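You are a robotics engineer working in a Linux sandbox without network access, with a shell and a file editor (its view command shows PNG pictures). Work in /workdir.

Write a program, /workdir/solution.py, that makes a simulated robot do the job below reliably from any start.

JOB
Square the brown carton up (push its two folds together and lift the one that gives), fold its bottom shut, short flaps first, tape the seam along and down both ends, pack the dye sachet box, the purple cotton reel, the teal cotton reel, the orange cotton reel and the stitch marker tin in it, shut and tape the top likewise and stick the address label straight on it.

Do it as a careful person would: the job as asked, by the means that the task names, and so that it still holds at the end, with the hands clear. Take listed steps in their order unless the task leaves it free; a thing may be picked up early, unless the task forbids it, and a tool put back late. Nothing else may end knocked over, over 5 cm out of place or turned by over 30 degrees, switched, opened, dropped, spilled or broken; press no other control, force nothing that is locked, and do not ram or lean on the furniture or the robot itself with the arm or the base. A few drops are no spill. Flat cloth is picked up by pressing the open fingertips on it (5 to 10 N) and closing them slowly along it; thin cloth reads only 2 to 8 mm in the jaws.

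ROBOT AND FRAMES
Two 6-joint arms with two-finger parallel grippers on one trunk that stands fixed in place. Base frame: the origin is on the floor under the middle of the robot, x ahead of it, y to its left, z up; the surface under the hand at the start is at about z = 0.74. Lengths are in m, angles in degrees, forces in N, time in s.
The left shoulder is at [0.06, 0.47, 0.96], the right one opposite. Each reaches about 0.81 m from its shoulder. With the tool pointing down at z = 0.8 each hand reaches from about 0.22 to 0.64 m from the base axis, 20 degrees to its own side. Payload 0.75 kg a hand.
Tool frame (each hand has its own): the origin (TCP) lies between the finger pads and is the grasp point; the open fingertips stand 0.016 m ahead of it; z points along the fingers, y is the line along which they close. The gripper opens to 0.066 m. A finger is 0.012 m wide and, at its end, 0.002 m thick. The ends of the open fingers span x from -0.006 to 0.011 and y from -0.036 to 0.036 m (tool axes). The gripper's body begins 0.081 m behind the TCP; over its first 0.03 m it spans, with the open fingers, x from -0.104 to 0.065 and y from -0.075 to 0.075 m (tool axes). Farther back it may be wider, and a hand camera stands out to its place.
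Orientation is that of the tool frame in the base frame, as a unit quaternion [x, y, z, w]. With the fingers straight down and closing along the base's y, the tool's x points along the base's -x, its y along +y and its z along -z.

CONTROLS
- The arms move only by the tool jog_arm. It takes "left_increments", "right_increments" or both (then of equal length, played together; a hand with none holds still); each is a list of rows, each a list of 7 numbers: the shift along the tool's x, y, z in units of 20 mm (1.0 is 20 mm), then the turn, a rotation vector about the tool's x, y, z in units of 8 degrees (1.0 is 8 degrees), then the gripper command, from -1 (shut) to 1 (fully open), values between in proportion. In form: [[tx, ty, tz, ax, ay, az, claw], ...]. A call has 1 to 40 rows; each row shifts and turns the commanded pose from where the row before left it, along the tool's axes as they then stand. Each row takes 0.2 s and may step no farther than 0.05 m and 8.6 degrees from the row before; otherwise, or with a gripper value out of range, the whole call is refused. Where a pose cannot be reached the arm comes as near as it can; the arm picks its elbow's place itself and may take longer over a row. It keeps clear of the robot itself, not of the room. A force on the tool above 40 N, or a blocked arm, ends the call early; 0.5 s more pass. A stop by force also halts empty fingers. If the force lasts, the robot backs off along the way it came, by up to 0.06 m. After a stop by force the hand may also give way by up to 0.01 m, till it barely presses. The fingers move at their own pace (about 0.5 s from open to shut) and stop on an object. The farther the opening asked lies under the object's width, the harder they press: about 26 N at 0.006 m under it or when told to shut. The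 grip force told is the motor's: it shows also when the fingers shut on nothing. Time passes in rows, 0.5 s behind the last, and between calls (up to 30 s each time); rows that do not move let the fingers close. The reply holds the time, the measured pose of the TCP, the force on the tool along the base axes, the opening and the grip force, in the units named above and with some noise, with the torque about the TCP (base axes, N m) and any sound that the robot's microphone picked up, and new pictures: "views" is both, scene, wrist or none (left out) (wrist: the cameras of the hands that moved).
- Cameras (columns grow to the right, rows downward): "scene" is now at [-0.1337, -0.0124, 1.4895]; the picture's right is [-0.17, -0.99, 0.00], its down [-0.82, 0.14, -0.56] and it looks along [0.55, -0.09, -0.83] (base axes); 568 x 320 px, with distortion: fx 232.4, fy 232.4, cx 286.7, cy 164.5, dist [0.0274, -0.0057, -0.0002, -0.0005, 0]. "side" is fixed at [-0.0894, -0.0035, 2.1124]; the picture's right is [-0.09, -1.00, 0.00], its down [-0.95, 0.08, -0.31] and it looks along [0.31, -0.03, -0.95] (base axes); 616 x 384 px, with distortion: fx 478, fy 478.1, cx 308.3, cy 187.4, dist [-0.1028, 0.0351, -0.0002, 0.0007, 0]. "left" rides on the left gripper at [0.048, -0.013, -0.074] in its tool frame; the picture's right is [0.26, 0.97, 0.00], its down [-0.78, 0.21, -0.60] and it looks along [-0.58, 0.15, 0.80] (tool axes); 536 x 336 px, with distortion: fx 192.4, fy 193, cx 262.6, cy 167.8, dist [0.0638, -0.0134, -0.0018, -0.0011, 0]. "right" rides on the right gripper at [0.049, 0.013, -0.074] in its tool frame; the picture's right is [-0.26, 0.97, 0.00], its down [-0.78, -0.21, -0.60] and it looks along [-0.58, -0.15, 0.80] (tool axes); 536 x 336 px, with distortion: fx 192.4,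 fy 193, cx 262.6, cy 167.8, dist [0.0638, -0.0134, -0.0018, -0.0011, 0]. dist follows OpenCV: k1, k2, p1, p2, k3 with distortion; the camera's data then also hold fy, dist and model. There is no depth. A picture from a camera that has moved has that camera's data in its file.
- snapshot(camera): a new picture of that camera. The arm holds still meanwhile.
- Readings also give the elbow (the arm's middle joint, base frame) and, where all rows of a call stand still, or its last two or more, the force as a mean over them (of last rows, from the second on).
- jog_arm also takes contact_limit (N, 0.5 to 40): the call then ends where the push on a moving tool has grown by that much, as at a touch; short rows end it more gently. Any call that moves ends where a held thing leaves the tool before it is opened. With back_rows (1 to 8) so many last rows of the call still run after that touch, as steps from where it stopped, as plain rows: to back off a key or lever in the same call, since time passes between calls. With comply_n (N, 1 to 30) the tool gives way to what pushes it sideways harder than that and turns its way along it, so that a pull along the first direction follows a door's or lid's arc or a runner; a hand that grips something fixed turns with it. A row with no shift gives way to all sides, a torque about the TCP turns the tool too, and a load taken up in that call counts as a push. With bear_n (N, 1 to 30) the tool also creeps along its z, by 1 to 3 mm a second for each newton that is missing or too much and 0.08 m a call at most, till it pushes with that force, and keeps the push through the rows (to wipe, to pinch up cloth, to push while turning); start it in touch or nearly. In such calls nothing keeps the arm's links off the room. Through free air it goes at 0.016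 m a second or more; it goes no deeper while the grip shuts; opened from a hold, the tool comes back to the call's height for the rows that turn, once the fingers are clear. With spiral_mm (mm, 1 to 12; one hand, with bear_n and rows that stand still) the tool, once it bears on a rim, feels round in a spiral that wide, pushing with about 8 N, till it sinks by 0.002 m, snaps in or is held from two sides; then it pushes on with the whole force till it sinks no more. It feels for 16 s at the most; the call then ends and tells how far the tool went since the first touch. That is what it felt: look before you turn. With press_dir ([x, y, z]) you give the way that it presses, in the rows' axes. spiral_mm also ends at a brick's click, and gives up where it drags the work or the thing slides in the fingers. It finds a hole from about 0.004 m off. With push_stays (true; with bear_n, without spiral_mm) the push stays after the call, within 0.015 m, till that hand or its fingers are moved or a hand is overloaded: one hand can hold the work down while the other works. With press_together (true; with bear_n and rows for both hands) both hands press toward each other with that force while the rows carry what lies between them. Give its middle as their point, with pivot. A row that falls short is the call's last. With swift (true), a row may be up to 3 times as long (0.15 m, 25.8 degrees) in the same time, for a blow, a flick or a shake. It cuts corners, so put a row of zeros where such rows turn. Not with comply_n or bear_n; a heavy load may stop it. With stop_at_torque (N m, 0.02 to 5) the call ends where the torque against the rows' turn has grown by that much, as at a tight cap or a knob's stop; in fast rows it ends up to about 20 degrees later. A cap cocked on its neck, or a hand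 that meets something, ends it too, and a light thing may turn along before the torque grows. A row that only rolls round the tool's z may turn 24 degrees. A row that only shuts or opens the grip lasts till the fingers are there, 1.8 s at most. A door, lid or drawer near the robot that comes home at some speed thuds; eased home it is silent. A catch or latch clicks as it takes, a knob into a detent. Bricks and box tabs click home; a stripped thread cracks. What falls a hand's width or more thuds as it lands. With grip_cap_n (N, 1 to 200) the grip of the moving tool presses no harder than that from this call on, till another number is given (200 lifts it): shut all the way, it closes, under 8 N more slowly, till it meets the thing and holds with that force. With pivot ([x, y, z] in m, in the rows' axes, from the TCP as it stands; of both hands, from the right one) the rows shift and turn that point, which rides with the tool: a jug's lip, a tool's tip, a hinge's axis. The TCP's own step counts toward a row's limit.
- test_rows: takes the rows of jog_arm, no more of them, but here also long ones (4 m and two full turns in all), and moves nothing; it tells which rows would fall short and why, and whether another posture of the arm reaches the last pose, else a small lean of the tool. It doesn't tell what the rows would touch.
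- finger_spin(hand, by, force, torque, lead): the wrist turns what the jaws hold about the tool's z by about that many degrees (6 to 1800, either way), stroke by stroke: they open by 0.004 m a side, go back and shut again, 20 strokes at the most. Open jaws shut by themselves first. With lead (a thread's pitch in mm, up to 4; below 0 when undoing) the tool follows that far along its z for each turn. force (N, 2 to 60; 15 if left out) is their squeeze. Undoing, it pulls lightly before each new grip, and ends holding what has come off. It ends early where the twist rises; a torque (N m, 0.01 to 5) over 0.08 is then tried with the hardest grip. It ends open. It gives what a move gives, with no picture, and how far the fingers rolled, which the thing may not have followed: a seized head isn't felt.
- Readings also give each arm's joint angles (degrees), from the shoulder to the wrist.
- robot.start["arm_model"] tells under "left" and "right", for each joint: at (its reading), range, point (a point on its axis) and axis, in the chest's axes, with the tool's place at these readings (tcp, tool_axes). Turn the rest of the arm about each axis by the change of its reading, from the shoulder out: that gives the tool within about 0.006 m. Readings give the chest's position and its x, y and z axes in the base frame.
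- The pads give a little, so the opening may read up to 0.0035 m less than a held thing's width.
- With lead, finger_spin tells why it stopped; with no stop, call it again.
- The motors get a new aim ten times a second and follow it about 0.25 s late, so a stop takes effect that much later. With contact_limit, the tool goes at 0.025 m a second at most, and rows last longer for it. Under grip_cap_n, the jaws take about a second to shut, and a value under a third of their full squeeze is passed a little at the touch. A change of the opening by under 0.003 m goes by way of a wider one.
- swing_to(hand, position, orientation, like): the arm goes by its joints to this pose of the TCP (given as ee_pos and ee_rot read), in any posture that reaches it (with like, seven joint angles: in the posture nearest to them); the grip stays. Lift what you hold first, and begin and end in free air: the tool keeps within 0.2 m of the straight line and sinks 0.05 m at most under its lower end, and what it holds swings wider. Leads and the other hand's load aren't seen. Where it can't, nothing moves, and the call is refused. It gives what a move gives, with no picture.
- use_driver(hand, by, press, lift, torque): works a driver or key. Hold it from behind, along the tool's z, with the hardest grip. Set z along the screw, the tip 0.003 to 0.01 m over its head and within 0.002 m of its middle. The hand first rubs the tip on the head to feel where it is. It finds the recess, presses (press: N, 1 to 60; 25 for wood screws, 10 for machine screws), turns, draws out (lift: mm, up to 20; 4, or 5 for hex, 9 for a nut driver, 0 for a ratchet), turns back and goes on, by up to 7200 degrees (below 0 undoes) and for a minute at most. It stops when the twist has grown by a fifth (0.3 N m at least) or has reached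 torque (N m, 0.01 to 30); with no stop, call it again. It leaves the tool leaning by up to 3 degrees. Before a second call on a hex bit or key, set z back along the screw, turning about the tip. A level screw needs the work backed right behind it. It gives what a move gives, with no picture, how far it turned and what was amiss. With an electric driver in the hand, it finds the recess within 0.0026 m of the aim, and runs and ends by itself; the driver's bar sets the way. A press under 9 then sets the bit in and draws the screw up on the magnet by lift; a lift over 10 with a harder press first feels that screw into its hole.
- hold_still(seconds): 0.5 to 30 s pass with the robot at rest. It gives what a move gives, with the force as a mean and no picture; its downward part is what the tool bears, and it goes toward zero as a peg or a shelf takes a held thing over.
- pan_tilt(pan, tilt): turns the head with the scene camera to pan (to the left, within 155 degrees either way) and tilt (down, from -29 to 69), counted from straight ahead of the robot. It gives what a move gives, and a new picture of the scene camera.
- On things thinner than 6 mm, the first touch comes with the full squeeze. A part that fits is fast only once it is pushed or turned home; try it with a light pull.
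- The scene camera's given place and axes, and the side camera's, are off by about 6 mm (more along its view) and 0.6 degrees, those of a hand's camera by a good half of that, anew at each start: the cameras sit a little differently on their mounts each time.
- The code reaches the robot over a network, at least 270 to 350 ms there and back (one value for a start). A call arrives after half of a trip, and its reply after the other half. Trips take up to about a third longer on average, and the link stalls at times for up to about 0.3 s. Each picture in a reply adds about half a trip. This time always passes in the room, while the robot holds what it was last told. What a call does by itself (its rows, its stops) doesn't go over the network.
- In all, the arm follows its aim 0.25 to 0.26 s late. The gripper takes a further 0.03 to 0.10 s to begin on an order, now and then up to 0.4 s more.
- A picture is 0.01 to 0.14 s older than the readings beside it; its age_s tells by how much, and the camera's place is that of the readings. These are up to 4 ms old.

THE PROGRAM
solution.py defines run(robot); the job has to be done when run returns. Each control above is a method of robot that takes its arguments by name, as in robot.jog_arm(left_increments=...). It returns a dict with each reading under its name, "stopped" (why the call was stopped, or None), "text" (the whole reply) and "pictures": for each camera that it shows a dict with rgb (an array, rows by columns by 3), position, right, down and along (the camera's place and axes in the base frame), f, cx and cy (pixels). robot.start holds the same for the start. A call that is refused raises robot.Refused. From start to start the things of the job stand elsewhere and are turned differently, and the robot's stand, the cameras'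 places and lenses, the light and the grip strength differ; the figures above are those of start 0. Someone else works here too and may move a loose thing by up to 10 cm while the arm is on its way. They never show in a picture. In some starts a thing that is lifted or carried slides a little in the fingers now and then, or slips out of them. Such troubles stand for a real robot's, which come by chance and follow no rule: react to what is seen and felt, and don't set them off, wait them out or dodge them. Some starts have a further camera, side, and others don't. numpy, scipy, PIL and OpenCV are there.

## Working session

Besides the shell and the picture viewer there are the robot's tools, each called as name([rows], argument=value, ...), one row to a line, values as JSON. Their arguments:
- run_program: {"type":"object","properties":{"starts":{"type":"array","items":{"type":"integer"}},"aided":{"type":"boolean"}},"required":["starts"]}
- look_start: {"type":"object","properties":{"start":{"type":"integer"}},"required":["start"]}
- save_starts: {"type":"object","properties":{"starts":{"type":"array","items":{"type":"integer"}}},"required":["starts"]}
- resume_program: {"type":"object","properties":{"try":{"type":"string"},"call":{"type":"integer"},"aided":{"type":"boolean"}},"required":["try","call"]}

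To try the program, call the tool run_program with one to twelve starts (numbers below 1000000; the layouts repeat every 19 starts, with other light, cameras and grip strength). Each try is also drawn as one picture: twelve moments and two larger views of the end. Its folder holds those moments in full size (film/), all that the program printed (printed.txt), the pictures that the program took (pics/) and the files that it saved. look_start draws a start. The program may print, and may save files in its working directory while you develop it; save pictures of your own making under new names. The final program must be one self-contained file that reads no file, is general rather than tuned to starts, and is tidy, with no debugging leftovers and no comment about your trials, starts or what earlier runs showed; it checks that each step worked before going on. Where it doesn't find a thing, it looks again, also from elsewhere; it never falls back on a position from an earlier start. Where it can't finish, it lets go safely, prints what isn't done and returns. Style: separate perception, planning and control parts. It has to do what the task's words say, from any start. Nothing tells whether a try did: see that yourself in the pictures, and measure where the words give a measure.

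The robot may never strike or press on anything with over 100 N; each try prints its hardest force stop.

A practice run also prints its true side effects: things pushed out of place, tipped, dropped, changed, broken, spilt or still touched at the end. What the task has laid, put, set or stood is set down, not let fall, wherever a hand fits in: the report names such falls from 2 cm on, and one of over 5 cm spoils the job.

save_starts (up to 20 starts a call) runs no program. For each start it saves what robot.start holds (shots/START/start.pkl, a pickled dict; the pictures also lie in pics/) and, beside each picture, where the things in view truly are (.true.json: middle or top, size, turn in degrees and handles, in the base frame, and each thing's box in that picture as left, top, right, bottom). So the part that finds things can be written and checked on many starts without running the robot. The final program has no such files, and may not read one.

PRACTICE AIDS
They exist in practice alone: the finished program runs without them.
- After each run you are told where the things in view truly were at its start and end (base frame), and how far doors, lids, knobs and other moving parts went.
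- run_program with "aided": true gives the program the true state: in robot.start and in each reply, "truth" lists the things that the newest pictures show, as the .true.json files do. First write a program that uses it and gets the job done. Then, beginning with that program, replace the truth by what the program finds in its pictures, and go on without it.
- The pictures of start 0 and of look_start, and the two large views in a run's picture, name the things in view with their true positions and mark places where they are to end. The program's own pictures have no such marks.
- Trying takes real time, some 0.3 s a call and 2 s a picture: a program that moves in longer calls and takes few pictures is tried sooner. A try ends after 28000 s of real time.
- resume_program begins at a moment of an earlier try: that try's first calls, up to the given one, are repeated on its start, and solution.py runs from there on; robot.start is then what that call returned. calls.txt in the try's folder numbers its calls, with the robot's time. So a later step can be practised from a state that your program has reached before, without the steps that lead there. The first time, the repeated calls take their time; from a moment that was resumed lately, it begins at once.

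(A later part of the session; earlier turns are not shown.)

```bash
cd /workdir && cat dev/src/3_planning.py
```

```text
# ======================================================================================
# Planning
# ======================================================================================

# The longest step and the largest turn of one row.
BRISK, STEADY, GENTLE = (0.035, 7.0), (0.015, 5.0), (0.006, 3.0)
DOWN = aimed((0, 0, 0), -Z, -X)
HOVER = 0.11
HOME = {side: shift(0.3, 0.58 * OUTWARD[side], 1.06) @ DOWN for side in SIDES}


@dataclass(frozen=True)
class Goal:
    """A TCP pose, the force to exert there at a point of the tool frame, and the opening.

    An opening of None keeps the one before.
    """
    pose: np.ndarray
    push: np.ndarray = field(default_factory=lambda: np.zeros(3))
    contact: np.ndarray = field(default_factory=lambda: np.zeros(3))
    opening: float | None = None

    def within(self, frame):
        """The goal in the base frame, if it is given in this frame."""
        return replace(self, pose=frame @ self.pose, push=frame[:3, :3] @ self.push)


@dataclass(frozen=True)
class Load:
    """A held thing: its weight, and its centre and outline in the tool frame."""
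    weight: float
    centre: np.ndarray
    points: np.ndarray


# ---- Paths ---------------------------------------------------------------------------

def path_margin(side, poses):
    """The least joint margin along a path; negative also where a joint would have to wrap round."""
    joints = np.array([joints_for(side, pose) for pose in poses])
    if len(joints) > 1 and np.abs(np.diff(joints, axis=0)).max() > 180:
        return -180.0
    return min(joint_margin(row) for row in joints)


def check_path(side, poses, start_joints):
    """Raises unless the arm can follow the poses; it may come back from beyond its range."""
    allowed = min(0.0, joint_margin(start_joints) - 1)
    if path_margin(side, poses) < allowed or np.abs(joints_for(side, poses[0]) - start_joints).max() > 180:
        raise Unreachable(f"the {side} arm cannot reach {np.round(origin(poses[-1]), 2)}")


def straight_rows(starts, paths, pace):
    """One goal per row along straight lines; the hands pass their goals together."""
    paths = {side: path if isinstance(path, list) else [path] for side, path in paths.items()}
    rows = {side: [] for side in paths}
    now = dict(starts)
    for index in range(max(map(len, paths.values()))):
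        ends = {}
        for side, path in paths.items():
            end = path[min(index, len(path) - 1)]
            end = end if isinstance(end, Goal) else Goal(end)
            ends[side] = replace(end, opening=now[side].opening) if end.opening is None else end
        count = int(max(max(*np.divide(apart(now[side].pose, end.pose), pace), length(end.push - now[side].push) / 3)
                        for side, end in ends.items())) + 1
        for side, end in ends.items():
            start = now[side]
            rows[side] += [replace(end, pose=blend(start.pose, end.pose, share),
                                   push=start.push + share * (end.push - start.push),
                                   contact=end.contact if end.push.any() else start.contact)
                           for share in np.arange(1, count + 1) / count]
        now = ends
    return rows


def clearance(points, obstacles):
    return min(box.distance(points).min() for box in obstacles)


DETOURS = sorted(grid((0, -15, 15, -35, 35), (0, -8, -16, -28, -42, 12), (0, -15, 15, 35), (0,), (0, -30, 30), (0,)),
                 key=lambda detour: length(detour * (1, 1, 1, 1, 0.6, 1)))


def joint_path(side, first, last, obstacles, outline):
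    """Joint angles from first to last, with the least detour that keeps the arm off the obstacles."""
    def room(joints):
        points = arm_points(side, joints, outline)
        return np.array([box.distance(points).min() for box in obstacles])

    shares = np.linspace(0, 1, 8 + int(np.abs(last - first).max() / 8))[:, None]
    wanted = np.minimum(0.035, np.minimum(room(first) + 0.06 * shares, room(last) + 0.06 * (1 - shares)) - 0.006)
    low, high = np.min([JOINT_RANGE[0] + (0, 0, 12, 0, 0, 0), first, last], axis=0), np.max([JOINT_RANGE[1], first, last], axis=0)
    best, least = None, 0.025
    order = list(range(1, len(shares) - 1))
    for detour in DETOURS:
        path = np.clip(first + shares * (last - first) + np.minimum(1, 4 * np.minimum(shares, 1 - shares)) * detour, low, high)
        lack = 0.0
        for index in list(order):
            lack = max(lack, np.max(wanted[index] - room(path[index])))
            if lack >= least:
                order.sort(key=lambda other: abs(other - index))
                break
        else:
            best, least = path, lack - 0.002
            if least <= 0:
                break
    if best is None:
        raise Unreachable(f"the {side} arm has no free way to {np.round(origin(tool_pose(side, last)), 2)}")
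    say("      lack", round(least + 0.002, 3)) if least > 0.005 else None  #DEV
    return best


def joint_rows(side, start, pose, obstacles, load=None):
    """One goal per row along a free way in the joints' space."""
    outline = hand_points() if load is None else np.vstack([hand_points(), load.points])
    path = joint_path(side, joints_for(side, start.pose), joints_for(side, pose), obstacles, outline)
    poses = [tool_pose(side, joints) for joints in path]
    times = np.cumsum([0] + [np.max(np.divide(apart(a, b), BRISK)) for a, b in itertools.pairwise(poses)])
    ticks = np.linspace(0, times[-1], int(times[-1]) + 2)[1:-1]
    rows = np.column_stack([np.interp(ticks, times, column) for column in path.T])
    return [Goal(step, opening=start.opening) for step in [tool_pose(side, joints) for joints in rows] + [pose]]


def viewpoint(side, eye, target, roll):
    """The TCP pose with the hand's camera at eye, looking at target, rolled about that line."""
    sight = aimed(eye, np.asarray(target) - eye, X + 0.01 * Y) @ turn(Z, roll)
    return sight @ inverse(aimed(CAMERA_PLACE[side], CAMERA_AXIS[side], -X))


def calibration_poses(side, target, count=8):
    """Poses that see the target from postures as different as may be, in an order with short ways."""
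    poses = []
    for x, y, z, roll in grid((0.2, 0.28, 0.36), (-0.06, 0.04, 0.14, 0.24), (0.98, 1.06), range(0, 360, 30)):
        pose = viewpoint(side, np.array([x, target[1] + y * OUTWARD[side], z]), target, roll)
        hand, joints = apply(pose, hand_points()), joints_for(side, pose)
        easy = joint_margin(joints) > 12 and joints[2] < 135 and abs(joints[3]) < 110
        if easy and hand[:, 2].min() > 0.89 and hand[:, 0].max() < 0.5:
            poses.append(pose)
    if len(poses) < count:
        raise Unreachable(f"the {side} hand cannot look at the carton")
    joints = np.array([joints_for(side, pose) for pose in poses]) * (1, 1, 1, 1, 1, 0.5)
    home = joints_for(side, HOME[side]) * (1, 1, 1, 1, 1, 0.5)
    chosen = [np.argmin(length(joints - home))]
    while len(chosen) < count:
        chosen.append(np.argmax(length(joints[:, None] - joints[chosen]).min(axis=1)))
    order = min(itertools.permutations(chosen),
                key=lambda way: np.abs(np.diff([home, *joints[list(way)], home], axis=0)).max(axis=1).sum())
    return [poses[index] for index in order]


def lookout(side, target, eyes, obstacles, near=None):
    """The pose nearest to near that sees the target from the first of the eyes that allows one."""
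    near = joints_for(side, HOME[side] if near is None else near)
    for eye in eyes:
        poses = [viewpoint(side, np.array(eye, float), target, roll) for roll in range(0, 360, 15)]
        poses = [pose for pose in poses if joint_margin(joints_for(side, pose)) > 3
                 and clearance(apply(pose, hand_points()), obstacles) > 0.02]
        if poses:
            return min(poses, key=lambda pose: length(joints_for(side, pose) - near))
    raise Unreachable(f"the {side} hand cannot look at {np.round(target, 2)}")


# ---- Handling the carton with both hands ---------------------------------------------
# The left hand works at the carton's -x end, the right one at its +x end.

def both(goal_at, stages):
    """A path for each hand: goal_at(end, *stage) for all stages, where end is -1 or 1."""
    return {side: [goal_at(-OUTWARD[side], *stage) for stage in stages] for side in SIDES}


def between(first, second, count):
    return [blend(first, second, share) for share in np.arange(1, count + 1) / count]


def edge_goal(point, inward, tilt, push):
    """The open fingertips side by side, tilted from straight down towards inward; level, they end on the point."""
    edge = np.array([FINGER_WIDTH / 2 * (1 if tilt > 90 else -1), 0, FINGERTIP])
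    point = point - edge[0] * Z
    pose = aimed(point, sin(tilt) * inward - cos(tilt) * Z, -cos(tilt) * inward - sin(tilt) * Z) @ shift(*-edge)
    return Goal(pose, push, edge, FULL_OPENING)


def fold_goals(bed, stages):
    """Holds the two outer folds of the lying tube.

    A stage gives the skew, how far the lower long wall is raised about the fold that stays on the
    table, the tilts of the two hands, their squeeze, and how far they stay out from and above the folds.
    """
    def goal_at(end, skew, raised, tilts, force, gap=0.0, lift=0.0):
        pivot = np.array([HALF_LENGTH - CARD, 0, CARD])
        folds = {-1: pivot + 2 * (HALF_LENGTH - CARD) * (sin(raised) * Z - cos(raised) * X),
                 1: pivot + 2 * (HALF_WIDTH - CARD) * (sin(skew - raised) * Z + cos(skew - raised) * X)}
        inward, tilt = unit(folds[-end] - folds[end]), tilts[int(end > 0)]
        point = folds[end] + end * gap * X + (lift + 0.005 * ramp(tilt, 45, 85)) * Z
        point[2] = max(point[2], FINGER_WIDTH * sin(tilt)) - FINGER_WIDTH / 2
        weight = 1.5 * Z * (end < 0 and raised == 0 and force > 0)
        return edge_goal(point, -end * X, tilt, force * inward - weight).within(bed)
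    return both(goal_at, stages)


# Card springs back, so the tube is opened well beyond square before it is let go.
FOLD_APPROACH = [(0, 0, (14, 14), 0, 0.015, 0.06), (0, 0, (14, 14), 0, 0.015, 0.004)]
FOLD_PRISE = [(1.3, 0, (14, 14), 0), (1.3, 0, (14, 14), 12), (10, 0, (14, 14), 12), (10, 0, (14, 14), 18),
              (20, 0, (14, 14), 14), (35, 0, (20, 20), 9)]
FOLD_OVERBEND = [(50, 0, (30, 30), 6), (75, 8, (50, 40), 4), (100, 26, (75, 55), 3), (130, 43, (90, 70), 3), (142, 49, (90, 75), 2),
                 (115, 24, (75, 60), 2), (98, 4, (52, 50), 1), (85, 0, (45, 45), 0, 0.012, 0.01)]
FOLD_LEAVE = [(85, 0, (45, 45), 0, 0.03, 0.06)]


def wall_goals(stages):
    """Presses the open fingertips on the middles of both short walls.

    A stage gives the frame in the tube's middle, the hands' tilt in it, their squeeze and their gap.
    """
    def goal_at(end, frame, tilt, force, gap=0.0):
        return edge_goal(end * (HALF_LENGTH + gap) * X, -end * X, tilt, -end * force * X).within(frame)
    return both(goal_at, stages)


WALL_SQUEEZE = 7.0


def turning_over(start, goal, tilts, roll):
    """Takes the tube by its short walls, rolls it in the air and sets it down.

    Start and goal are the frames of the grip, with the hands' tilts in them. Returns the stages
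    of four parts: approach, squeeze and lift, roll and set down, let go.
    """
    unrolled = shift(*np.array([0.34, goal[1, 3], 0.98]) - origin(goal)) @ goal @ turn(X, roll)
    approach = [(shift(z=0.05) @ start, tilts[0], 0, 0.03), (start, tilts[0], 0, 0.015)]
    squeeze = [(start, tilts[0], 0), (start, tilts[0], WALL_SQUEEZE), (shift(z=0.02) @ start, tilts[0], WALL_SQUEEZE)]
    lifted = shift(z=0.1) @ start
    carry = [(frame, tilts[0], WALL_SQUEEZE) for frame in [lifted] + between(lifted, unrolled, 6)]
    carry += [(unrolled @ turn(X, -angle), 90, WALL_SQUEEZE) for angle in np.linspace(0, roll, 7)]
    carry += [(shift(z=height) @ goal, tilts[1], WALL_SQUEEZE) for height in (0.07, 0.015)]
    release = [(goal, tilts[1], WALL_SQUEEZE), (goal, tilts[1], 0), (goal, tilts[1], 0, 0.03),
               (shift(z=0.06) @ goal, tilts[1], 0, 0.045)]
    return approach, squeeze, carry, release


def standing_up(lying, standing):
    return turning_over(lying.pose @ turn(X, -90), standing.pose @ turn(X, -90), (65, 90), 90)


def turning_upright(bottom_up, upright):
    return turning_over(bottom_up.pose @ shift(z=-0.012), upright.pose @ shift(z=0.012) @ turn(X, 180), (50, 130), 180)


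PINCH_OPENING = 0.058


def short_flap_goals(stages):
    """Straddles both short walls from above.

    A stage gives the rim's frame, how far the middle between the fingertips is inside of and above
    the flap's hinge, and the opening.
    """
    def goal_at(end, rim, inside, height, opening):
        point = (end * (HALF_LENGTH - CARD - inside), 0.01, height)
        return Goal(fingertips(point, sin(10) * Y - cos(10) * Z, -Y), opening=opening).within(rim)
    return both(goal_at, stages)


def short_flap_fold(rim):
    """The inner fingers sweep the flaps in and down; pinched flat to the walls, they stay folded.

    Returns the stages of the approach, the sweep and the pinch.
    """
    sweep = [(-0.03, 0.04), (0, 0.04), (0.02, 0.034), (0.034, 0.018), (0.04, -0.002), (0.032, -0.027)]
    return ([(rim, -0.075, height, PINCH_OPENING) for height in (0.09, 0.04)],
            [(rim, inside - PINCH_OPENING / 2, height, PINCH_OPENING) for inside, height in sweep],
            [(rim, 0.002, -0.027, opening) for opening in (0.05, 0.04, 0.03, 0.02, 0.01, 0, 0, 0)])


def short_flap_carry(rim, goal):
    """Returns the stages that carry the pinched carton to another rim frame, and that let it go there."""
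    lifted = [shift(z=0.015) @ frame for frame in [rim] + between(rim, goal, 10)]
    return ([(frame, 0.002, -0.027, 0) for frame in lifted + [goal]],
            [(goal, 0.002, -0.027, opening) for opening in (0.033, 0.05, 0.05)] + [(goal, 0.002, 0.035, 0.05),
                                                                                   (goal, -0.05, 0.1, 0.05)])


FLAP_REACH = 0.057


def long_flap_place(inward, angle, reach):
    """A point in the middle plane of a long flap, and the way that it goes when the flap is folded in."""
    hinge = -(HALF_WIDTH - CARD / 2) * inward - CARD / 2 * Z
    return hinge + reach * (cos(angle) * Z + sin(angle) * inward), cos(angle) * inward - sin(angle) * Z


def long_flap_goals(rim, stages):
    """Pushes both long flaps in with the open fingertips: the left hand the one at +y.

    A stage gives the flaps' angle, the force on them, and how far the fingertips stay off the flaps
    and beyond their usual place on them.
    """
    def goal_at(end, angle, force, gap=0.0, beyond=0.0):
        point, normal = long_flap_place(end * Y, angle, FLAP_REACH + beyond)
        lean = 44 - 12 * end
        pose = fingertips(point - (0.0055 + gap) * normal, sin(lean) * end * Y - cos(lean) * Z, -end * Y)
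        return Goal(pose, force * normal, FINGERTIP * Z, FULL_OPENING).within(rim)
    return both(goal_at, stages)


def spreading_goals(rim, stages):
    """Pushes both long flaps out with the shut fingertips, the left hand the one at -y; the stages are as above."""
    def goal_at(end, angle, force, gap=0.0, beyond=0.0):
        point, normal = long_flap_place(-end * Y, angle, FLAP_REACH + beyond)
        pose = fingertips(point + (0.0055 + gap) * normal, -0.2 * end * Y - 0.45 * end * X - Z, -end * Y)
        return Goal(pose, -force * normal, FINGERTIP * Z, 0.0).within(rim)
    return both(goal_at, stages)


def creasing_force(angle, rest=0.0):
    """What it takes to bend a long flap from where it rests to an angle."""
    return 0.008 * min(abs(angle - rest), 8 + 0.39 * abs(angle)) / FLAP_REACH


def long_flap_fold(start):
    """The stages of the approach to flaps that stand at the start angle, of the fold, and of the way back."""
    return ([(start, 0, 0.04, 0.05), (start, 0, 0.02)],
            [(angle, creasing_force(angle, start)) for angle in np.linspace(start, 90, 14)],
            [(angle, creasing_force(max(angle, 45), 45)) for angle in range(83, 20, -10)] + [(20, 0, 0.05, 0.04)])


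def long_flap_spread():
    """The like stages for bending the upright flaps out, to make room for the hand that packs."""
    return ([(0, 0, 0.01, 0.06), (0, 0, 0.01, 0.008)],
            [(angle, creasing_force(angle), 0, 0.008 * (1 + angle / 80)) for angle in np.linspace(0, -80, 11)],
            [(angle, creasing_force(min(angle, -42), -42)) for angle in range(-72, -20, 10)] + [(-22, 0, 0, 0.06)])


# ---- Picking and packing -------------------------------------------------------------

# Where each thing goes: along and across the carton from its middle, the height of what it stands on, and
# the hand's turn and tilt. All keep to the middle, since the short flaps sweep through the ends when they are folded.
SLOTS = {"dye sachet box": (-0.029, -0.031, 0.005, -90, -16), "purple cotton reel": (0.026, -0.043, 0.005, -90, -20),
         "teal cotton reel": (0.022, 0.012, 0.005, 68, -10), "orange cotton reel": (-0.022, 0.043, 0.005, 108, -20),
         "stitch marker tin": (0.0, 0.0275, 0.006 + REEL[2], 90, -12)}


def item_grip(name, tilt):
    """The TCP's pose in a thing's frame: from above, across its width, tilted about the line between the fingers."""
    return shift(z=max(ITEMS[name][2] - 0.018, 0.01)) @ DOWN @ turn(Y, tilt) @ shift(z=-FINGERTIP)


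def item_grasp(name, place, tilt, obstacles):
    """The pose that takes a thing with the most room for the left hand and its joints."""
    def merit(pose):
        room = min(clearance(apply(shift(z=height) @ pose, hand_points()), obstacles) for height in (0, 0.03))
        margin = path_margin("left", [shift(z=HOVER) @ pose, pose])
        return min(room / 0.004, margin / 4, 1) * 100 + min(room, 0.02) * 1000 - abs(joints_for("left", pose)[5]) / 20
    yaws = (0, 180) if name in TURNS else range(0, 360, 15)
    best = max((place @ turn(Z, yaw) @ item_grip(name, tilt) for yaw in yaws), key=merit)
    if merit(best) < 90:
        raise Unreachable(f"the left hand cannot grasp the {name}")
    return best


def packing_pose(carton, name):
    along, across, height, yaw, tilt = SLOTS[name]
    return carton.pose @ placed(along, across, height - WALL / 2 - CARD / 2, yaw) @ item_grip(name, tilt)


# ---- Taping --------------------------------------------------------------------------
# The right hand draws the gun from the carton's +x end to its -x end.

GUN_WEIGHT, GUN_CENTRE = 4.5, np.array([0.03, 0.0, 0.0])


def handle_grip(slant):
    """The TCP's pose in the gun's frame, the fingers slanted towards the roller."""
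    return aimed((-0.055, GUN_HANDLE[1], -0.008), sin(slant) * X - cos(slant) * Z, X)


# Lifted, the gun sinks in the fingers until its handle lies against the hand.
HANGING_GRIP = handle_grip(49)


def gun_grasp(place, obstacles):
    """The TCP's pose on the lying gun that is nearest to the hanging grip."""
    for slant, askew in sorted(grid((44, 35, 25, 15, 5), (0, -5, 5, -10, 10, -14, 14)), key=lambda pair: 2 * abs(pair[1]) - pair[0]):
        grip = handle_grip(slant)
        pose = place @ shift(z=GUN_SIZE[2] / 2) @ placed(*origin(grip), askew) @ shift(*-origin(grip)) @ grip
        if path_margin("right", between(shift(z=0.17) @ pose, pose, 8)) > 3 and clearance(apply(pose, hand_points()), obstacles) > 0.012:
            return pose
    raise Unreachable("the right hand cannot grasp the tape gun")


def gun_load(grip):
    outline = np.vstack([grid((-0.15, -0.1), (-0.028, -0.006), (-0.016, 0.016)), grid((-0.015, 0.04, 0.09), (-0.048, 0.06), (-0.029, 0.029)),
                         grid((0.154,), (-0.06, -0.025), (-0.029, 0.029))])
    return Load(GUN_WEIGHT, apply(inverse(grip), GUN_CENTRE), apply(inverse(grip), outline))


def roller_goal(rim, grip, along, height, lean, push=(0.0, 0.0), aside=0.0):
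    """The roller's axle across the seam; the handle leans forward from upright; push is along and up."""
    gun = aimed((along, aside, height), -Y, sin(lean) * X - cos(lean) * Z) @ shift(*-GUN_ROLLER)
    return Goal(gun @ grip, np.array([push[0], 0, push[1]]), apply(inverse(grip), GUN_ROLLER)).within(rim)


def roller_goals(rim, grip, stages):
    return [roller_goal(rim, grip, *stage) for stage in stages]


TAPE_BESIDE = (0.12, 0.03, 0, (0, 0), -0.16)
TAPE_READY = [(0.145, -0.01, 0, (0, 0), -0.11), (0.145, -0.035, -2)]
TAPE_FAR_WALL = [(0.135, -0.045, -4), (0.128, -0.045, -4, (-9, 0)), (0.128, 0.0, -4, (-9, 0))]
TAPE_FAR_HALF = [(0.127, 0.012, -2, (-5, 0)), (0.122, 0.022, 2, (-1, 0)), (0.104, 0.02, 6), (0.102, 0.015, 8, (-1, -10)),
                 (0.06, 0.015, 14, (-1, -10)), (0.0, 0.015, 16, (-1, -10))]
TAPE_NEAR_HALF = [(-0.115, 0.015, 20, (-1, -10)), (-0.14, 0.012, 26, (0, -3))]
TAPE_NEAR_WALL = [(-0.145, 0.005, 45), (-0.138, -0.003, 50), (-0.128, -0.003, 52, (9, -1)), (-0.128, -0.044, 52, (9, 0))]
TAPE_CUT = [(-0.126, -0.052, 38, (12, 0))]
TAPE_LEAVE = [(-0.135, -0.05, 40), (-0.15, -0.04, 40), (-0.15, 0.05, 35)]


def press_goal(rim, point, inward, lean, force):
    """The open fingertips side by side on the shut flaps."""
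    pose = fingertips(point + FINGER_WIDTH / 2 * sin(lean) * Z, sin(lean) * inward - cos(lean) * Z, -inward)
    return Goal(pose, -force * Z, FINGERTIP * Z, FULL_OPENING).within(rim)


def seam_hold(rim):
    """Holds both long flaps down near the end where the tape finishes."""
    return [press_goal(rim, np.array([-0.075, 0, height]), X, 45, force)
            for height, force in ((0.1, 0), (0.06, 0), (0.0, 16))]


def side_hold(rim):
    """Holds the carton beside the gun's way."""
    return [press_goal(rim, np.array([-0.01, aside, height]), -Y, 50, force)
            for aside, height, force in ((0.09, 0.05, 0), (0.06, 0.015, 0), (0.06, 0.0, 20))]
```

```bash
cd /workdir && cat dev/src/4_control.py dev/src/5_job.py
```

```text
# ======================================================================================
# Control
# ======================================================================================

# The joints are soft: degrees by which they give way under the arm's own weight, under
# friction, and for each newton metre that the tool exerts.
SAG = np.array([0.0, 1.68, 1.8, 5.9, 1.14, 0.0])
FRICTION = np.array([0.16, 0.21, 0.17, 0.17, 0.14, 0.12])
LOAD_FRICTION = np.array([0.0, 0.97, 0.71, 0.0, 1.3, 0.0])
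SOFTNESS = np.array([0.74, 0.2, 0.2, 0.7, 0.3, 4.0])

ROW_SHIFT, ROW_TURN, CALL_ROWS = 0.02, 8.0, 40
LONGEST_ROW = (0.048, 8.3)


def lever(axes, points, place, force):
    """The torque about each joint of a force at a place."""
    return np.sum(np.cross(place - points, force) * axes, axis=1)


class Hand:
    """One arm: where it is meant to be, and the command that brings its soft joints there."""

    def __init__(self, side):
        self.side = side
        self.offsets = np.zeros(6)
        self.goal = None
        self.joints = None
        self.commanded = None
        self.sense = np.zeros(6)
        self.trim = np.zeros(6)
        self.load = None

    def yield_of(self, joints, goal):
        """Degrees by which each joint stays behind its command, and its band of friction."""
        pose, axes, points = chain(self.side, joints)
        weight = (1.155 * lever(axes, points, points[2], -Z) * (np.arange(6) < 2)
                  + 0.064 * lever(axes, points, points[3], -Z)
                  + lever(axes, points, points[3] + 0.1 * pose[:3, 2], -Z))
        torque = lever(axes, points, apply(pose, goal.contact), goal.push)
        if self.load is not None:
            torque += lever(axes, points, apply(pose, self.load.centre), self.load.weight * Z)
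        return SOFTNESS * torque - SAG * weight, FRICTION + LOAD_FRICTION * np.abs(weight)

    def command(self, goal):
        """Makes a goal the present one and returns the pose to command for it."""
        joints = joints_for(self.side, goal.pose)
        self.sense = np.clip(self.sense + 5 * (joints - self.joints), -1, 1)
        self.goal, self.joints = goal, joints
        behind, friction = self.yield_of(joints, goal)
        return tool_pose(self.side, joints - self.offsets + behind + self.sense * friction + self.trim)


class Arms:
    """Moves both arms along paths of goals, given in true base coordinates."""

    def __init__(self, robot):
        self.robot = robot
        self.reading = robot.start
        self.hands = {side: Hand(side) for side in SIDES}
        self.sounds = []
        for side, hand in self.hands.items():
            hand.goal = Goal(self.pose(side), opening=FULL_OPENING)
            self._adopt_reading(side)

    # ---- Readings

    def read_pose(self, side):
        pose = shift(*self.reading[f"{side}_ee_pos"])
        pose[:3, :3] = Rotation.from_quat(self.reading[f"{side}_ee_rot"]).as_matrix()
        return pose

    def pose(self, side):
        """Where the TCP truly is."""
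        return tool_pose(side, joints_for(side, self.read_pose(side)) + self.hands[side].offsets)

    def goal(self, side):
        return self.hands[side].goal

    def opening(self, side):
        return self.reading[f"{side}_opening"]

    def torque(self, side):
        return np.array(self.reading[f"{side}_wrist_torque"])

    def snapshot(self, camera):
        """A new picture, and the joint readings of the arm that carries its camera."""
        reply = self.robot.snapshot(camera=camera)
        joints = joints_for(camera, self.read_pose(camera)) if camera in SIDES else None
        return reply["pictures"][camera], joints

    # ---- Moves

    def turn_head(self, pan, tilt):
        self._call(self.robot.pan_tilt, pan=pan, tilt=tilt)

    def wait(self, seconds):
        self._call(self.robot.hold_still, seconds=seconds)

    def swing(self, side, pose):
        """Lets the robot find its own way through free air to a pose."""
        hand = self.hands[side]
        hand.joints, hand.sense, hand.trim = joints_for(side, pose), np.zeros(6), np.zeros(6)
        target = hand.command(Goal(pose, opening=hand.goal.opening))
        self._call(self.robot.swing_to, hand=side, position=origin(target).tolist(),
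                   orientation=Rotation.from_matrix(target[:3, :3]).as_quat().tolist(),
                   like=np.insert(hand.joints, 2, 0.0).tolist())
        hand.commanded = target

    def move(self, pace=BRISK, **paths):
        """Moves one hand or both in straight lines through the given goals or poses."""
        self._play(straight_rows({side: self.goal(side) for side in paths}, paths, pace))

    def travel(self, obstacles, **poses):
        """Moves one hand or both by their joints, round the obstacles and a hand that stays."""
        for side in SIDES:
            if side in poses:
                self.hands[side].trim = np.zeros(6)
            else:
                obstacles = obstacles + hand_bulk(self.goal(side).pose)
        self._play({side: joint_rows(side, self.goal(side), pose, obstacles, self.hands[side].load)
                    for side, pose in poses.items()})

    def grip(self, rows=4, **openings):
        self._play({side: [replace(self.goal(side), opening=opening)] * rows for side, opening in openings.items()})

    def settle(self, *sides, within=0.0025):
        """Trims the commands of hands in free air until they read as being at their goals."""
        for _ in range(3):
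            off = [side for side in sides if apart(self.pose(side), self.goal(side).pose)[0] > within]
            if not off:
                return
            for side in off:
                hand = self.hands[side]
                error = np.clip(hand.joints - joints_for(side, self.pose(side)), -1.5, 1.5)
                hand.trim += error
                hand.sense = np.where(np.abs(error) > 0.05, np.sign(error), hand.sense)
            self._play({side: [self.goal(side)] * 2 for side in off})

    def _adopt_reading(self, side):
        """Takes the pose that a hand reads as its goal and command."""
        hand = self.hands[side]
        hand.goal = Goal(self.pose(side), opening=hand.goal.opening)
        hand.joints, hand.commanded = joints_for(side, hand.goal.pose), self.read_pose(side)
        hand.sense, hand.trim = np.zeros(6), np.zeros(6)

    def _call(self, control, **arguments):
        try:
            self.reading = control(**arguments)
        except self.robot.Refused as refusal:
            raise Unreachable(f"the robot refused a move ({refusal})") from refusal
        for line in self.reading["text"].splitlines():
            if line.startswith("heard:"):
                self.sounds += [sound.strip() for sound in line[len("heard:"):].split(",")]

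    def _play(self, rows):
        """Plays one goal per row for each hand, split further where the robot's limits ask for it."""
        for side, goals in rows.items():
            check_path(side, [goal.pose for goal in goals], self.hands[side].joints)
        increments = {side: [] for side in rows}
        for index in range(max(map(len, rows.values()))):
            goals = {side: path[min(index, len(path) - 1)] for side, path in rows.items()}
            spans = {side: (self.hands[side].commanded, self.hands[side].command(goal)) for side, goal in goals.items()}
            parts = int(max(np.max(np.divide(apart(*span), LONGEST_ROW)) for span in spans.values())) + 1
            for side, (start, end) in spans.items():
                stops = [blend(start, end, part / parts) for part in range(parts + 1)]
                for step in (inverse(a) @ b for a, b in itertools.pairwise(stops)):
                    claw = np.clip(2 * goals[side].opening / FULL_OPENING - 1, -1, 1)
                    increments[side].append([*origin(step) / ROW_SHIFT, *twist(step) / ROW_TURN, claw])
                self.hands[side].commanded = end
        for first in range(0, len(increments[next(iter(rows))]), CALL_ROWS):
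            self._call(self.robot.jog_arm, **{f"{side}_increments": np.array(table[first:first + CALL_ROWS]).tolist()
                                              for side, table in increments.items()})
            if self.reading["stopped"] or "out of reach" in self.reading["text"]:
                self._recover()

    def _recover(self):
        """After a move that ended early, makes both hands stay where they are."""
        reason = self.reading["stopped"] or "a pose was out of reach"
        for side in SIDES:
            self._adopt_reading(side)
        for side in SIDES:
            try:
                self.swing(side, self.goal(side).pose)
            except Unreachable:
                self._adopt_reading(side)
        raise Stopped(reason)


# ======================================================================================
# The job
# ======================================================================================

HEAD = (-10.0, 52.0)
UNSEEN = [block(shift(0.4, 0, TABLE), (1.0, 2.0, 0.14))]
LOW_THINGS = block(shift(0.4, 0, TABLE), (1.0, 2.0, 0.05))


class Job:
    def __init__(self, robot):
        self.arms = Arms(robot)
        self.calibration = Calibration()
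        self.carton = None
        self.places = {}
        self.pack_place = placed(0.29, 0.02, TABLE, -88)
        self.tape_place = placed(0.33, -0.07, TABLE, -35)

    # ---- Looking

    def look(self, camera):
        return self.calibration.correct(Shot(camera, *self.arms.snapshot(camera)))

    def obstacles(self, *without):
        things = [bulk(name, place) for name, place in self.places.items() if name not in without]
        return things + [BASE_PLATE] + ([] if "carton" in without else [self.carton.bulk()])

    def travel(self, **poses):
        self.arms.travel(self.obstacles() + [LOW_THINGS], **poses)

    def approach(self, paths, pace=STEADY):
        """Takes both hands to the beginning of their paths and along them."""
        self.travel(**{side: path[0].pose for side, path in paths.items()})
        self.arms.grip(rows=2, **{side: path[0].opening for side, path in paths.items()})
        self.arms.move(pace, **paths)
        self.arms.settle(*paths)

    def observe_carton(self, flaps=10.0):
        """Looks at the carton with all three cameras and updates its model."""
        middle = origin(self.carton.pose)
        self.arms.grip(rows=1, left=FULL_OPENING, right=FULL_OPENING)
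        for back in (0.06, -0.02):
            eyes = {side: [(middle[0] - back, middle[1] + out * OUTWARD[side], middle[2] + up)
                           for out, up in ((0.2, 0.22), (0.26, 0.24), (0.34, 0.26))] for side in SIDES}
            self.travel(**{side: lookout(side, middle, eyes[side], self.obstacles(), self.arms.goal(side).pose) for side in SIDES})
            carton = locate_carton([self.look(camera) for camera in SIDES + ("scene",)], self.carton, flaps)
            if carton is not None:
                say("   carton", origin(carton.pose), round(heading(carton.pose), 1), round(carton.skew, 1), np.round(carton.upper))  #DEV
                self.carton = carton
                return
        raise Failure("the carton is not to be seen as it should be")

    def survey(self):
        arms = self.arms
        for side in SIDES:
            arms.swing(side, HOME[side])
        arms.grip(rows=1, left=FULL_OPENING, right=FULL_OPENING)
        arms.turn_head(*HEAD)
        shots = [self.look("scene")]
        self.calibration.balance(shots)
        flat = search_carton([self.calibration.correct(shots[0])], lying_carton(placed(0.35, -0.1, TABLE, -90)), 0.25, range(-40, 41, 4))
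        middle, views = origin(flat.pose), {}
        for side in SIDES:
            beside = np.array([0.38, middle[1] + 0.37 * OUTWARD[side], TABLE])
            poses = calibration_poses(side, middle + 0.04 * OUTWARD[side] * Y)
            for pose in poses + [lookout(side, beside, [beside + (-0.1, 0, 0.32)], UNSEEN)]:
                arms.travel(UNSEEN, **{side: pose})
                shots.append(self.look(side))
            views[side] = [shots[0], shots[-1]]
            arms.travel(UNSEEN, **{side: HOME[side]})
        self.calibration.balance(shots)
        self.carton, misfits = self.calibration.solve(shots, flat)
        for side in SIDES:
            arms.hands[side].offsets = self.calibration.offsets[side]
        y = origin(self.carton.bed())[1]
        for name in ("leaflet", "address label", "tape gun", *sorted(ITEMS, key=lambda name: "reel" not in name)):
            centre, radius = {"leaflet": ((0.55, y - 0.07), 0.15), "tape gun": ((0.42, y - 0.42), 0.2)}.get(name, ((0.38, y + 0.32), 0.3))
            place = find(views["right" if name == "tape gun" else "left"], name, centre, radius, [grown(box, 0.012) for box in self.obstacles()])
            say("   ", name, None if place is None else (origin(place)[:2], round(heading(place))))  #DEV
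            if place is not None:
                self.places[name] = place

    # ---- The carton

    def fingertip_gap(self):
        left, right = (apply(self.arms.pose(side), self.arms.goal(side).contact) for side in SIDES)
        wanted = [apply(self.arms.goal(side).pose, self.arms.goal(side).contact) for side in SIDES]
        gap = length(right - left) - length(wanted[1] - wanted[0])
        say("   gap", round(gap, 4))  #DEV
        return gap

    def square(self):
        bed = self.carton.bed()
        self.approach(fold_goals(bed, FOLD_APPROACH))
        self.arms.move(GENTLE, **fold_goals(bed, FOLD_PRISE))
        self.fingertip_gap()
        self.arms.move((0.008, 3), **fold_goals(bed, FOLD_OVERBEND))
        self.arms.move(STEADY, **fold_goals(bed, FOLD_LEAVE))
        self.carton = lying_carton(bed, 82)
        self.observe_carton(flaps=0.1)

    def turn_over(self, stages):
        approach, squeeze, carry, release = map(wall_goals, stages)
        self.approach(approach)
        self.arms.move(GENTLE, **squeeze)
        self.fingertip_gap()
        self.arms.move(STEADY, **carry)
        self.fingertip_gap()
        self.arms.move(GENTLE, **release)

    def stand_up(self):
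        standing = replace(standing_carton(self.pack_place), skew=self.carton.skew)
        self.turn_over(standing_up(self.carton, standing))
        self.carton = standing
        self.observe_carton(flaps=3)

    def turn_upright(self):
        upright = replace(standing_carton(self.pack_place, SHUT), skew=180 - self.carton.skew)
        self.turn_over(turning_upright(self.carton, upright))
        self.carton = upright
        self.observe_carton(flaps=3)

    def fold_short_flaps(self):
        rim = self.carton.rim
        approach, sweep, pinch = map(short_flap_goals, short_flap_fold(rim))
        self.approach(approach)
        self.arms.move((0.01, 3), **sweep)
        self.arms.move(GENTLE, **pinch)
        moved = replace(self.carton, pose=self.tape_place, upper=(self.carton.upper[0], 98, self.carton.upper[2], 98)).resting()
        carry, release = map(short_flap_goals, short_flap_carry(rim, moved.rim))
        self.arms.move((0.01, 3), **carry)
        self.arms.move(STEADY, **release)
        self.carton = moved
        self.observe_carton(flaps=5)

    def bend_long_flaps(self, goals, stages, rest):
        approach, bend, back = (goals(self.carton.rim, part) for part in stages)
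        self.approach(approach)
        self.arms.move(GENTLE, **bend)
        self.arms.move(STEADY, **back)
        self.carton = replace(self.carton, upper=(rest, self.carton.upper[1], rest, self.carton.upper[3]))
        self.observe_carton()

    def fold_long_flaps(self):
        self.bend_long_flaps(long_flap_goals, long_flap_fold(min(self.carton.upper[::2])), 46)

    def spread_long_flaps(self):
        self.bend_long_flaps(spreading_goals, long_flap_spread(), -37)

    # ---- Loose things

    def hover_over(self, name, side, plan_grasp, ahead=0.0):
        """Brings a hand over a thing until it sees it where it was expected; returns the grasp."""
        for _ in range(4):
            expected = self.places[name]
            self.travel(**{side: shift(*ahead * expected[:3, 0] + (HOVER + ahead) * Z) @ plan_grasp(expected)})
            place = find([self.look(side)], name, origin(expected), 0.12, self.obstacles(name))
            say("   ", name, None if place is None else (origin(place)[:2], round(heading(place))))  #DEV
            if place is not None:
                self.places[name] = place
                if apart(place, expected)[0] < 0.02:
                    return plan_grasp(place)
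        raise Failure(f"the {name} is not to be seen")

    def pack(self, name):
        arms = self.arms
        grasp = self.hover_over(name, "left", lambda place: item_grasp(name, place, SLOTS[name][4], self.obstacles(name)))
        arms.move(STEADY, left=[shift(z=0.06) @ grasp, shift(z=0.03) @ grasp])
        arms.move(GENTLE, left=grasp)
        arms.grip(left=0.0)
        del self.places[name]
        arms.move(STEADY, left=shift(z=HOVER) @ grasp)
        pose = packing_pose(self.carton, name)
        arms.hands["left"].load = Load(0.3, np.zeros(3), grid((-0.04, 0.04), (-0.025, 0.025), (0.04,)))
        self.travel(left=shift(z=TABLE + 0.23 - pose[2, 3]) @ pose)
        arms.move(STEADY, left=shift(z=0.03) @ pose)
        arms.move(GENTLE, left=pose)
        arms.grip(left=ITEMS[name][1] + 0.008)
        arms.hands["left"].load = None
        arms.move(STEADY, left=shift(z=0.09) @ pose)
        self.look("left")  #DEV
        say("   ", [(t["name"][:6], np.round(apply(inverse(self.carton.pose), np.array(t["centre"]) + (-0.003, -0.002, 0)) * 1000 + (0, 0, 52)).astype(int).tolist(), t.get("tilt")) for t in self.arms.robot.last.get("truth", []) if t["name"] in ITEMS and t["name"] not in self.places])  #DEV
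        arms.move(STEADY, left=Goal(shift(z=TABLE + 0.23 - pose[2, 3]) @ pose, opening=FULL_OPENING))

    def pack_all(self):
        self.travel(right=HOME["right"])
        for name in ITEMS:
            self.pack(name)
        self.observe_carton()

    # ---- Taping

    def take_gun(self):
        arms = self.arms
        self.gun_grasp = pose = self.hover_over("tape gun", "right", lambda place: gun_grasp(place, self.obstacles("tape gun")), 0.04)
        arms.move(STEADY, right=[shift(z=0.07) @ pose, shift(z=0.02) @ pose])
        arms.move(GENTLE, right=pose)
        arms.grip(right=0.0)
        self.gun_place, self.grip = self.places.pop("tape gun"), HANGING_GRIP
        arms.hands["right"].load = gun_load(self.grip)
        arms.move((0.01, 3), right=shift(z=0.17) @ pose)

    def put_gun_back(self):
        arms, pose = self.arms, self.gun_grasp
        self.travel(right=shift(z=0.17) @ pose)
        arms.move((0.01, 3), right=shift(z=0.01) @ pose)
        arms.hands["right"].load = None
        arms.move(GENTLE, right=pose)
        arms.grip(right=FULL_OPENING)
        arms.move(STEADY, right=shift(z=HOVER) @ pose)
        self.places["tape gun"] = self.gun_place

    def roll(self, stages, pace=GENTLE):
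        self.arms.sounds.clear()
        self.arms.move(pace, right=roller_goals(self.carton.rim, self.grip, stages))
        gun_state(self)  #DEV
        return self.arms.sounds

    def ready_gun(self):
        arms, rim = self.arms, self.carton.rim
        self.travel(right=roller_goal(rim, self.grip, *TAPE_BESIDE).pose)
        hold = seam_hold(rim)
        self.travel(left=hold[0].pose)
        arms.move(STEADY, left=hold[1])
        arms.move(GENTLE, left=hold[2])
        self.roll(TAPE_READY, STEADY)
        self.grip = locate_gun([self.look("left"), self.look("scene")], arms.pose("right"), self.grip)

    def tape_far_half(self):
        rim = self.carton.rim
        self.roll(TAPE_FAR_WALL)
        self.roll(TAPE_FAR_HALF)
        up = seam_hold(rim)[1]
        self.arms.move(STEADY, left=[replace(up, pose=shift(*rim[:3, :3] @ (-0.02, 0, 0)) @ up.pose)] + side_hold(rim))

    def tape_near_half(self):
        rim = self.carton.rim
        self.roll(TAPE_NEAR_HALF)
        self.roll(TAPE_NEAR_WALL)
        self.roll(TAPE_CUT)
        self.roll(TAPE_LEAVE, STEADY)
        self.carton = replace(self.carton, upper=SHUT)
        self.travel(right=roller_goal(rim, self.grip, *TAPE_BESIDE).pose)
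        self.arms.move(STEADY, left=side_hold(rim)[::-1])
        self.put_gun_back()
        self.observe_carton(flaps=0.1)

    def steps(self):
        return [("survey", self.survey), ("square", self.square), ("stand", self.stand_up), ("short", self.fold_short_flaps),
                ("long", self.fold_long_flaps), ("take", self.take_gun), ("ready", self.ready_gun), ("far", self.tape_far_half),
                ("near", self.tape_near_half), ("flip", self.turn_upright), ("spread", self.spread_long_flaps), ("pack", self.pack_all),
                ("short", self.fold_short_flaps), ("long", self.fold_long_flaps), ("take", self.take_gun), ("ready", self.ready_gun), ("far", self.tape_far_half),
                ("near", self.tape_near_half)]
```

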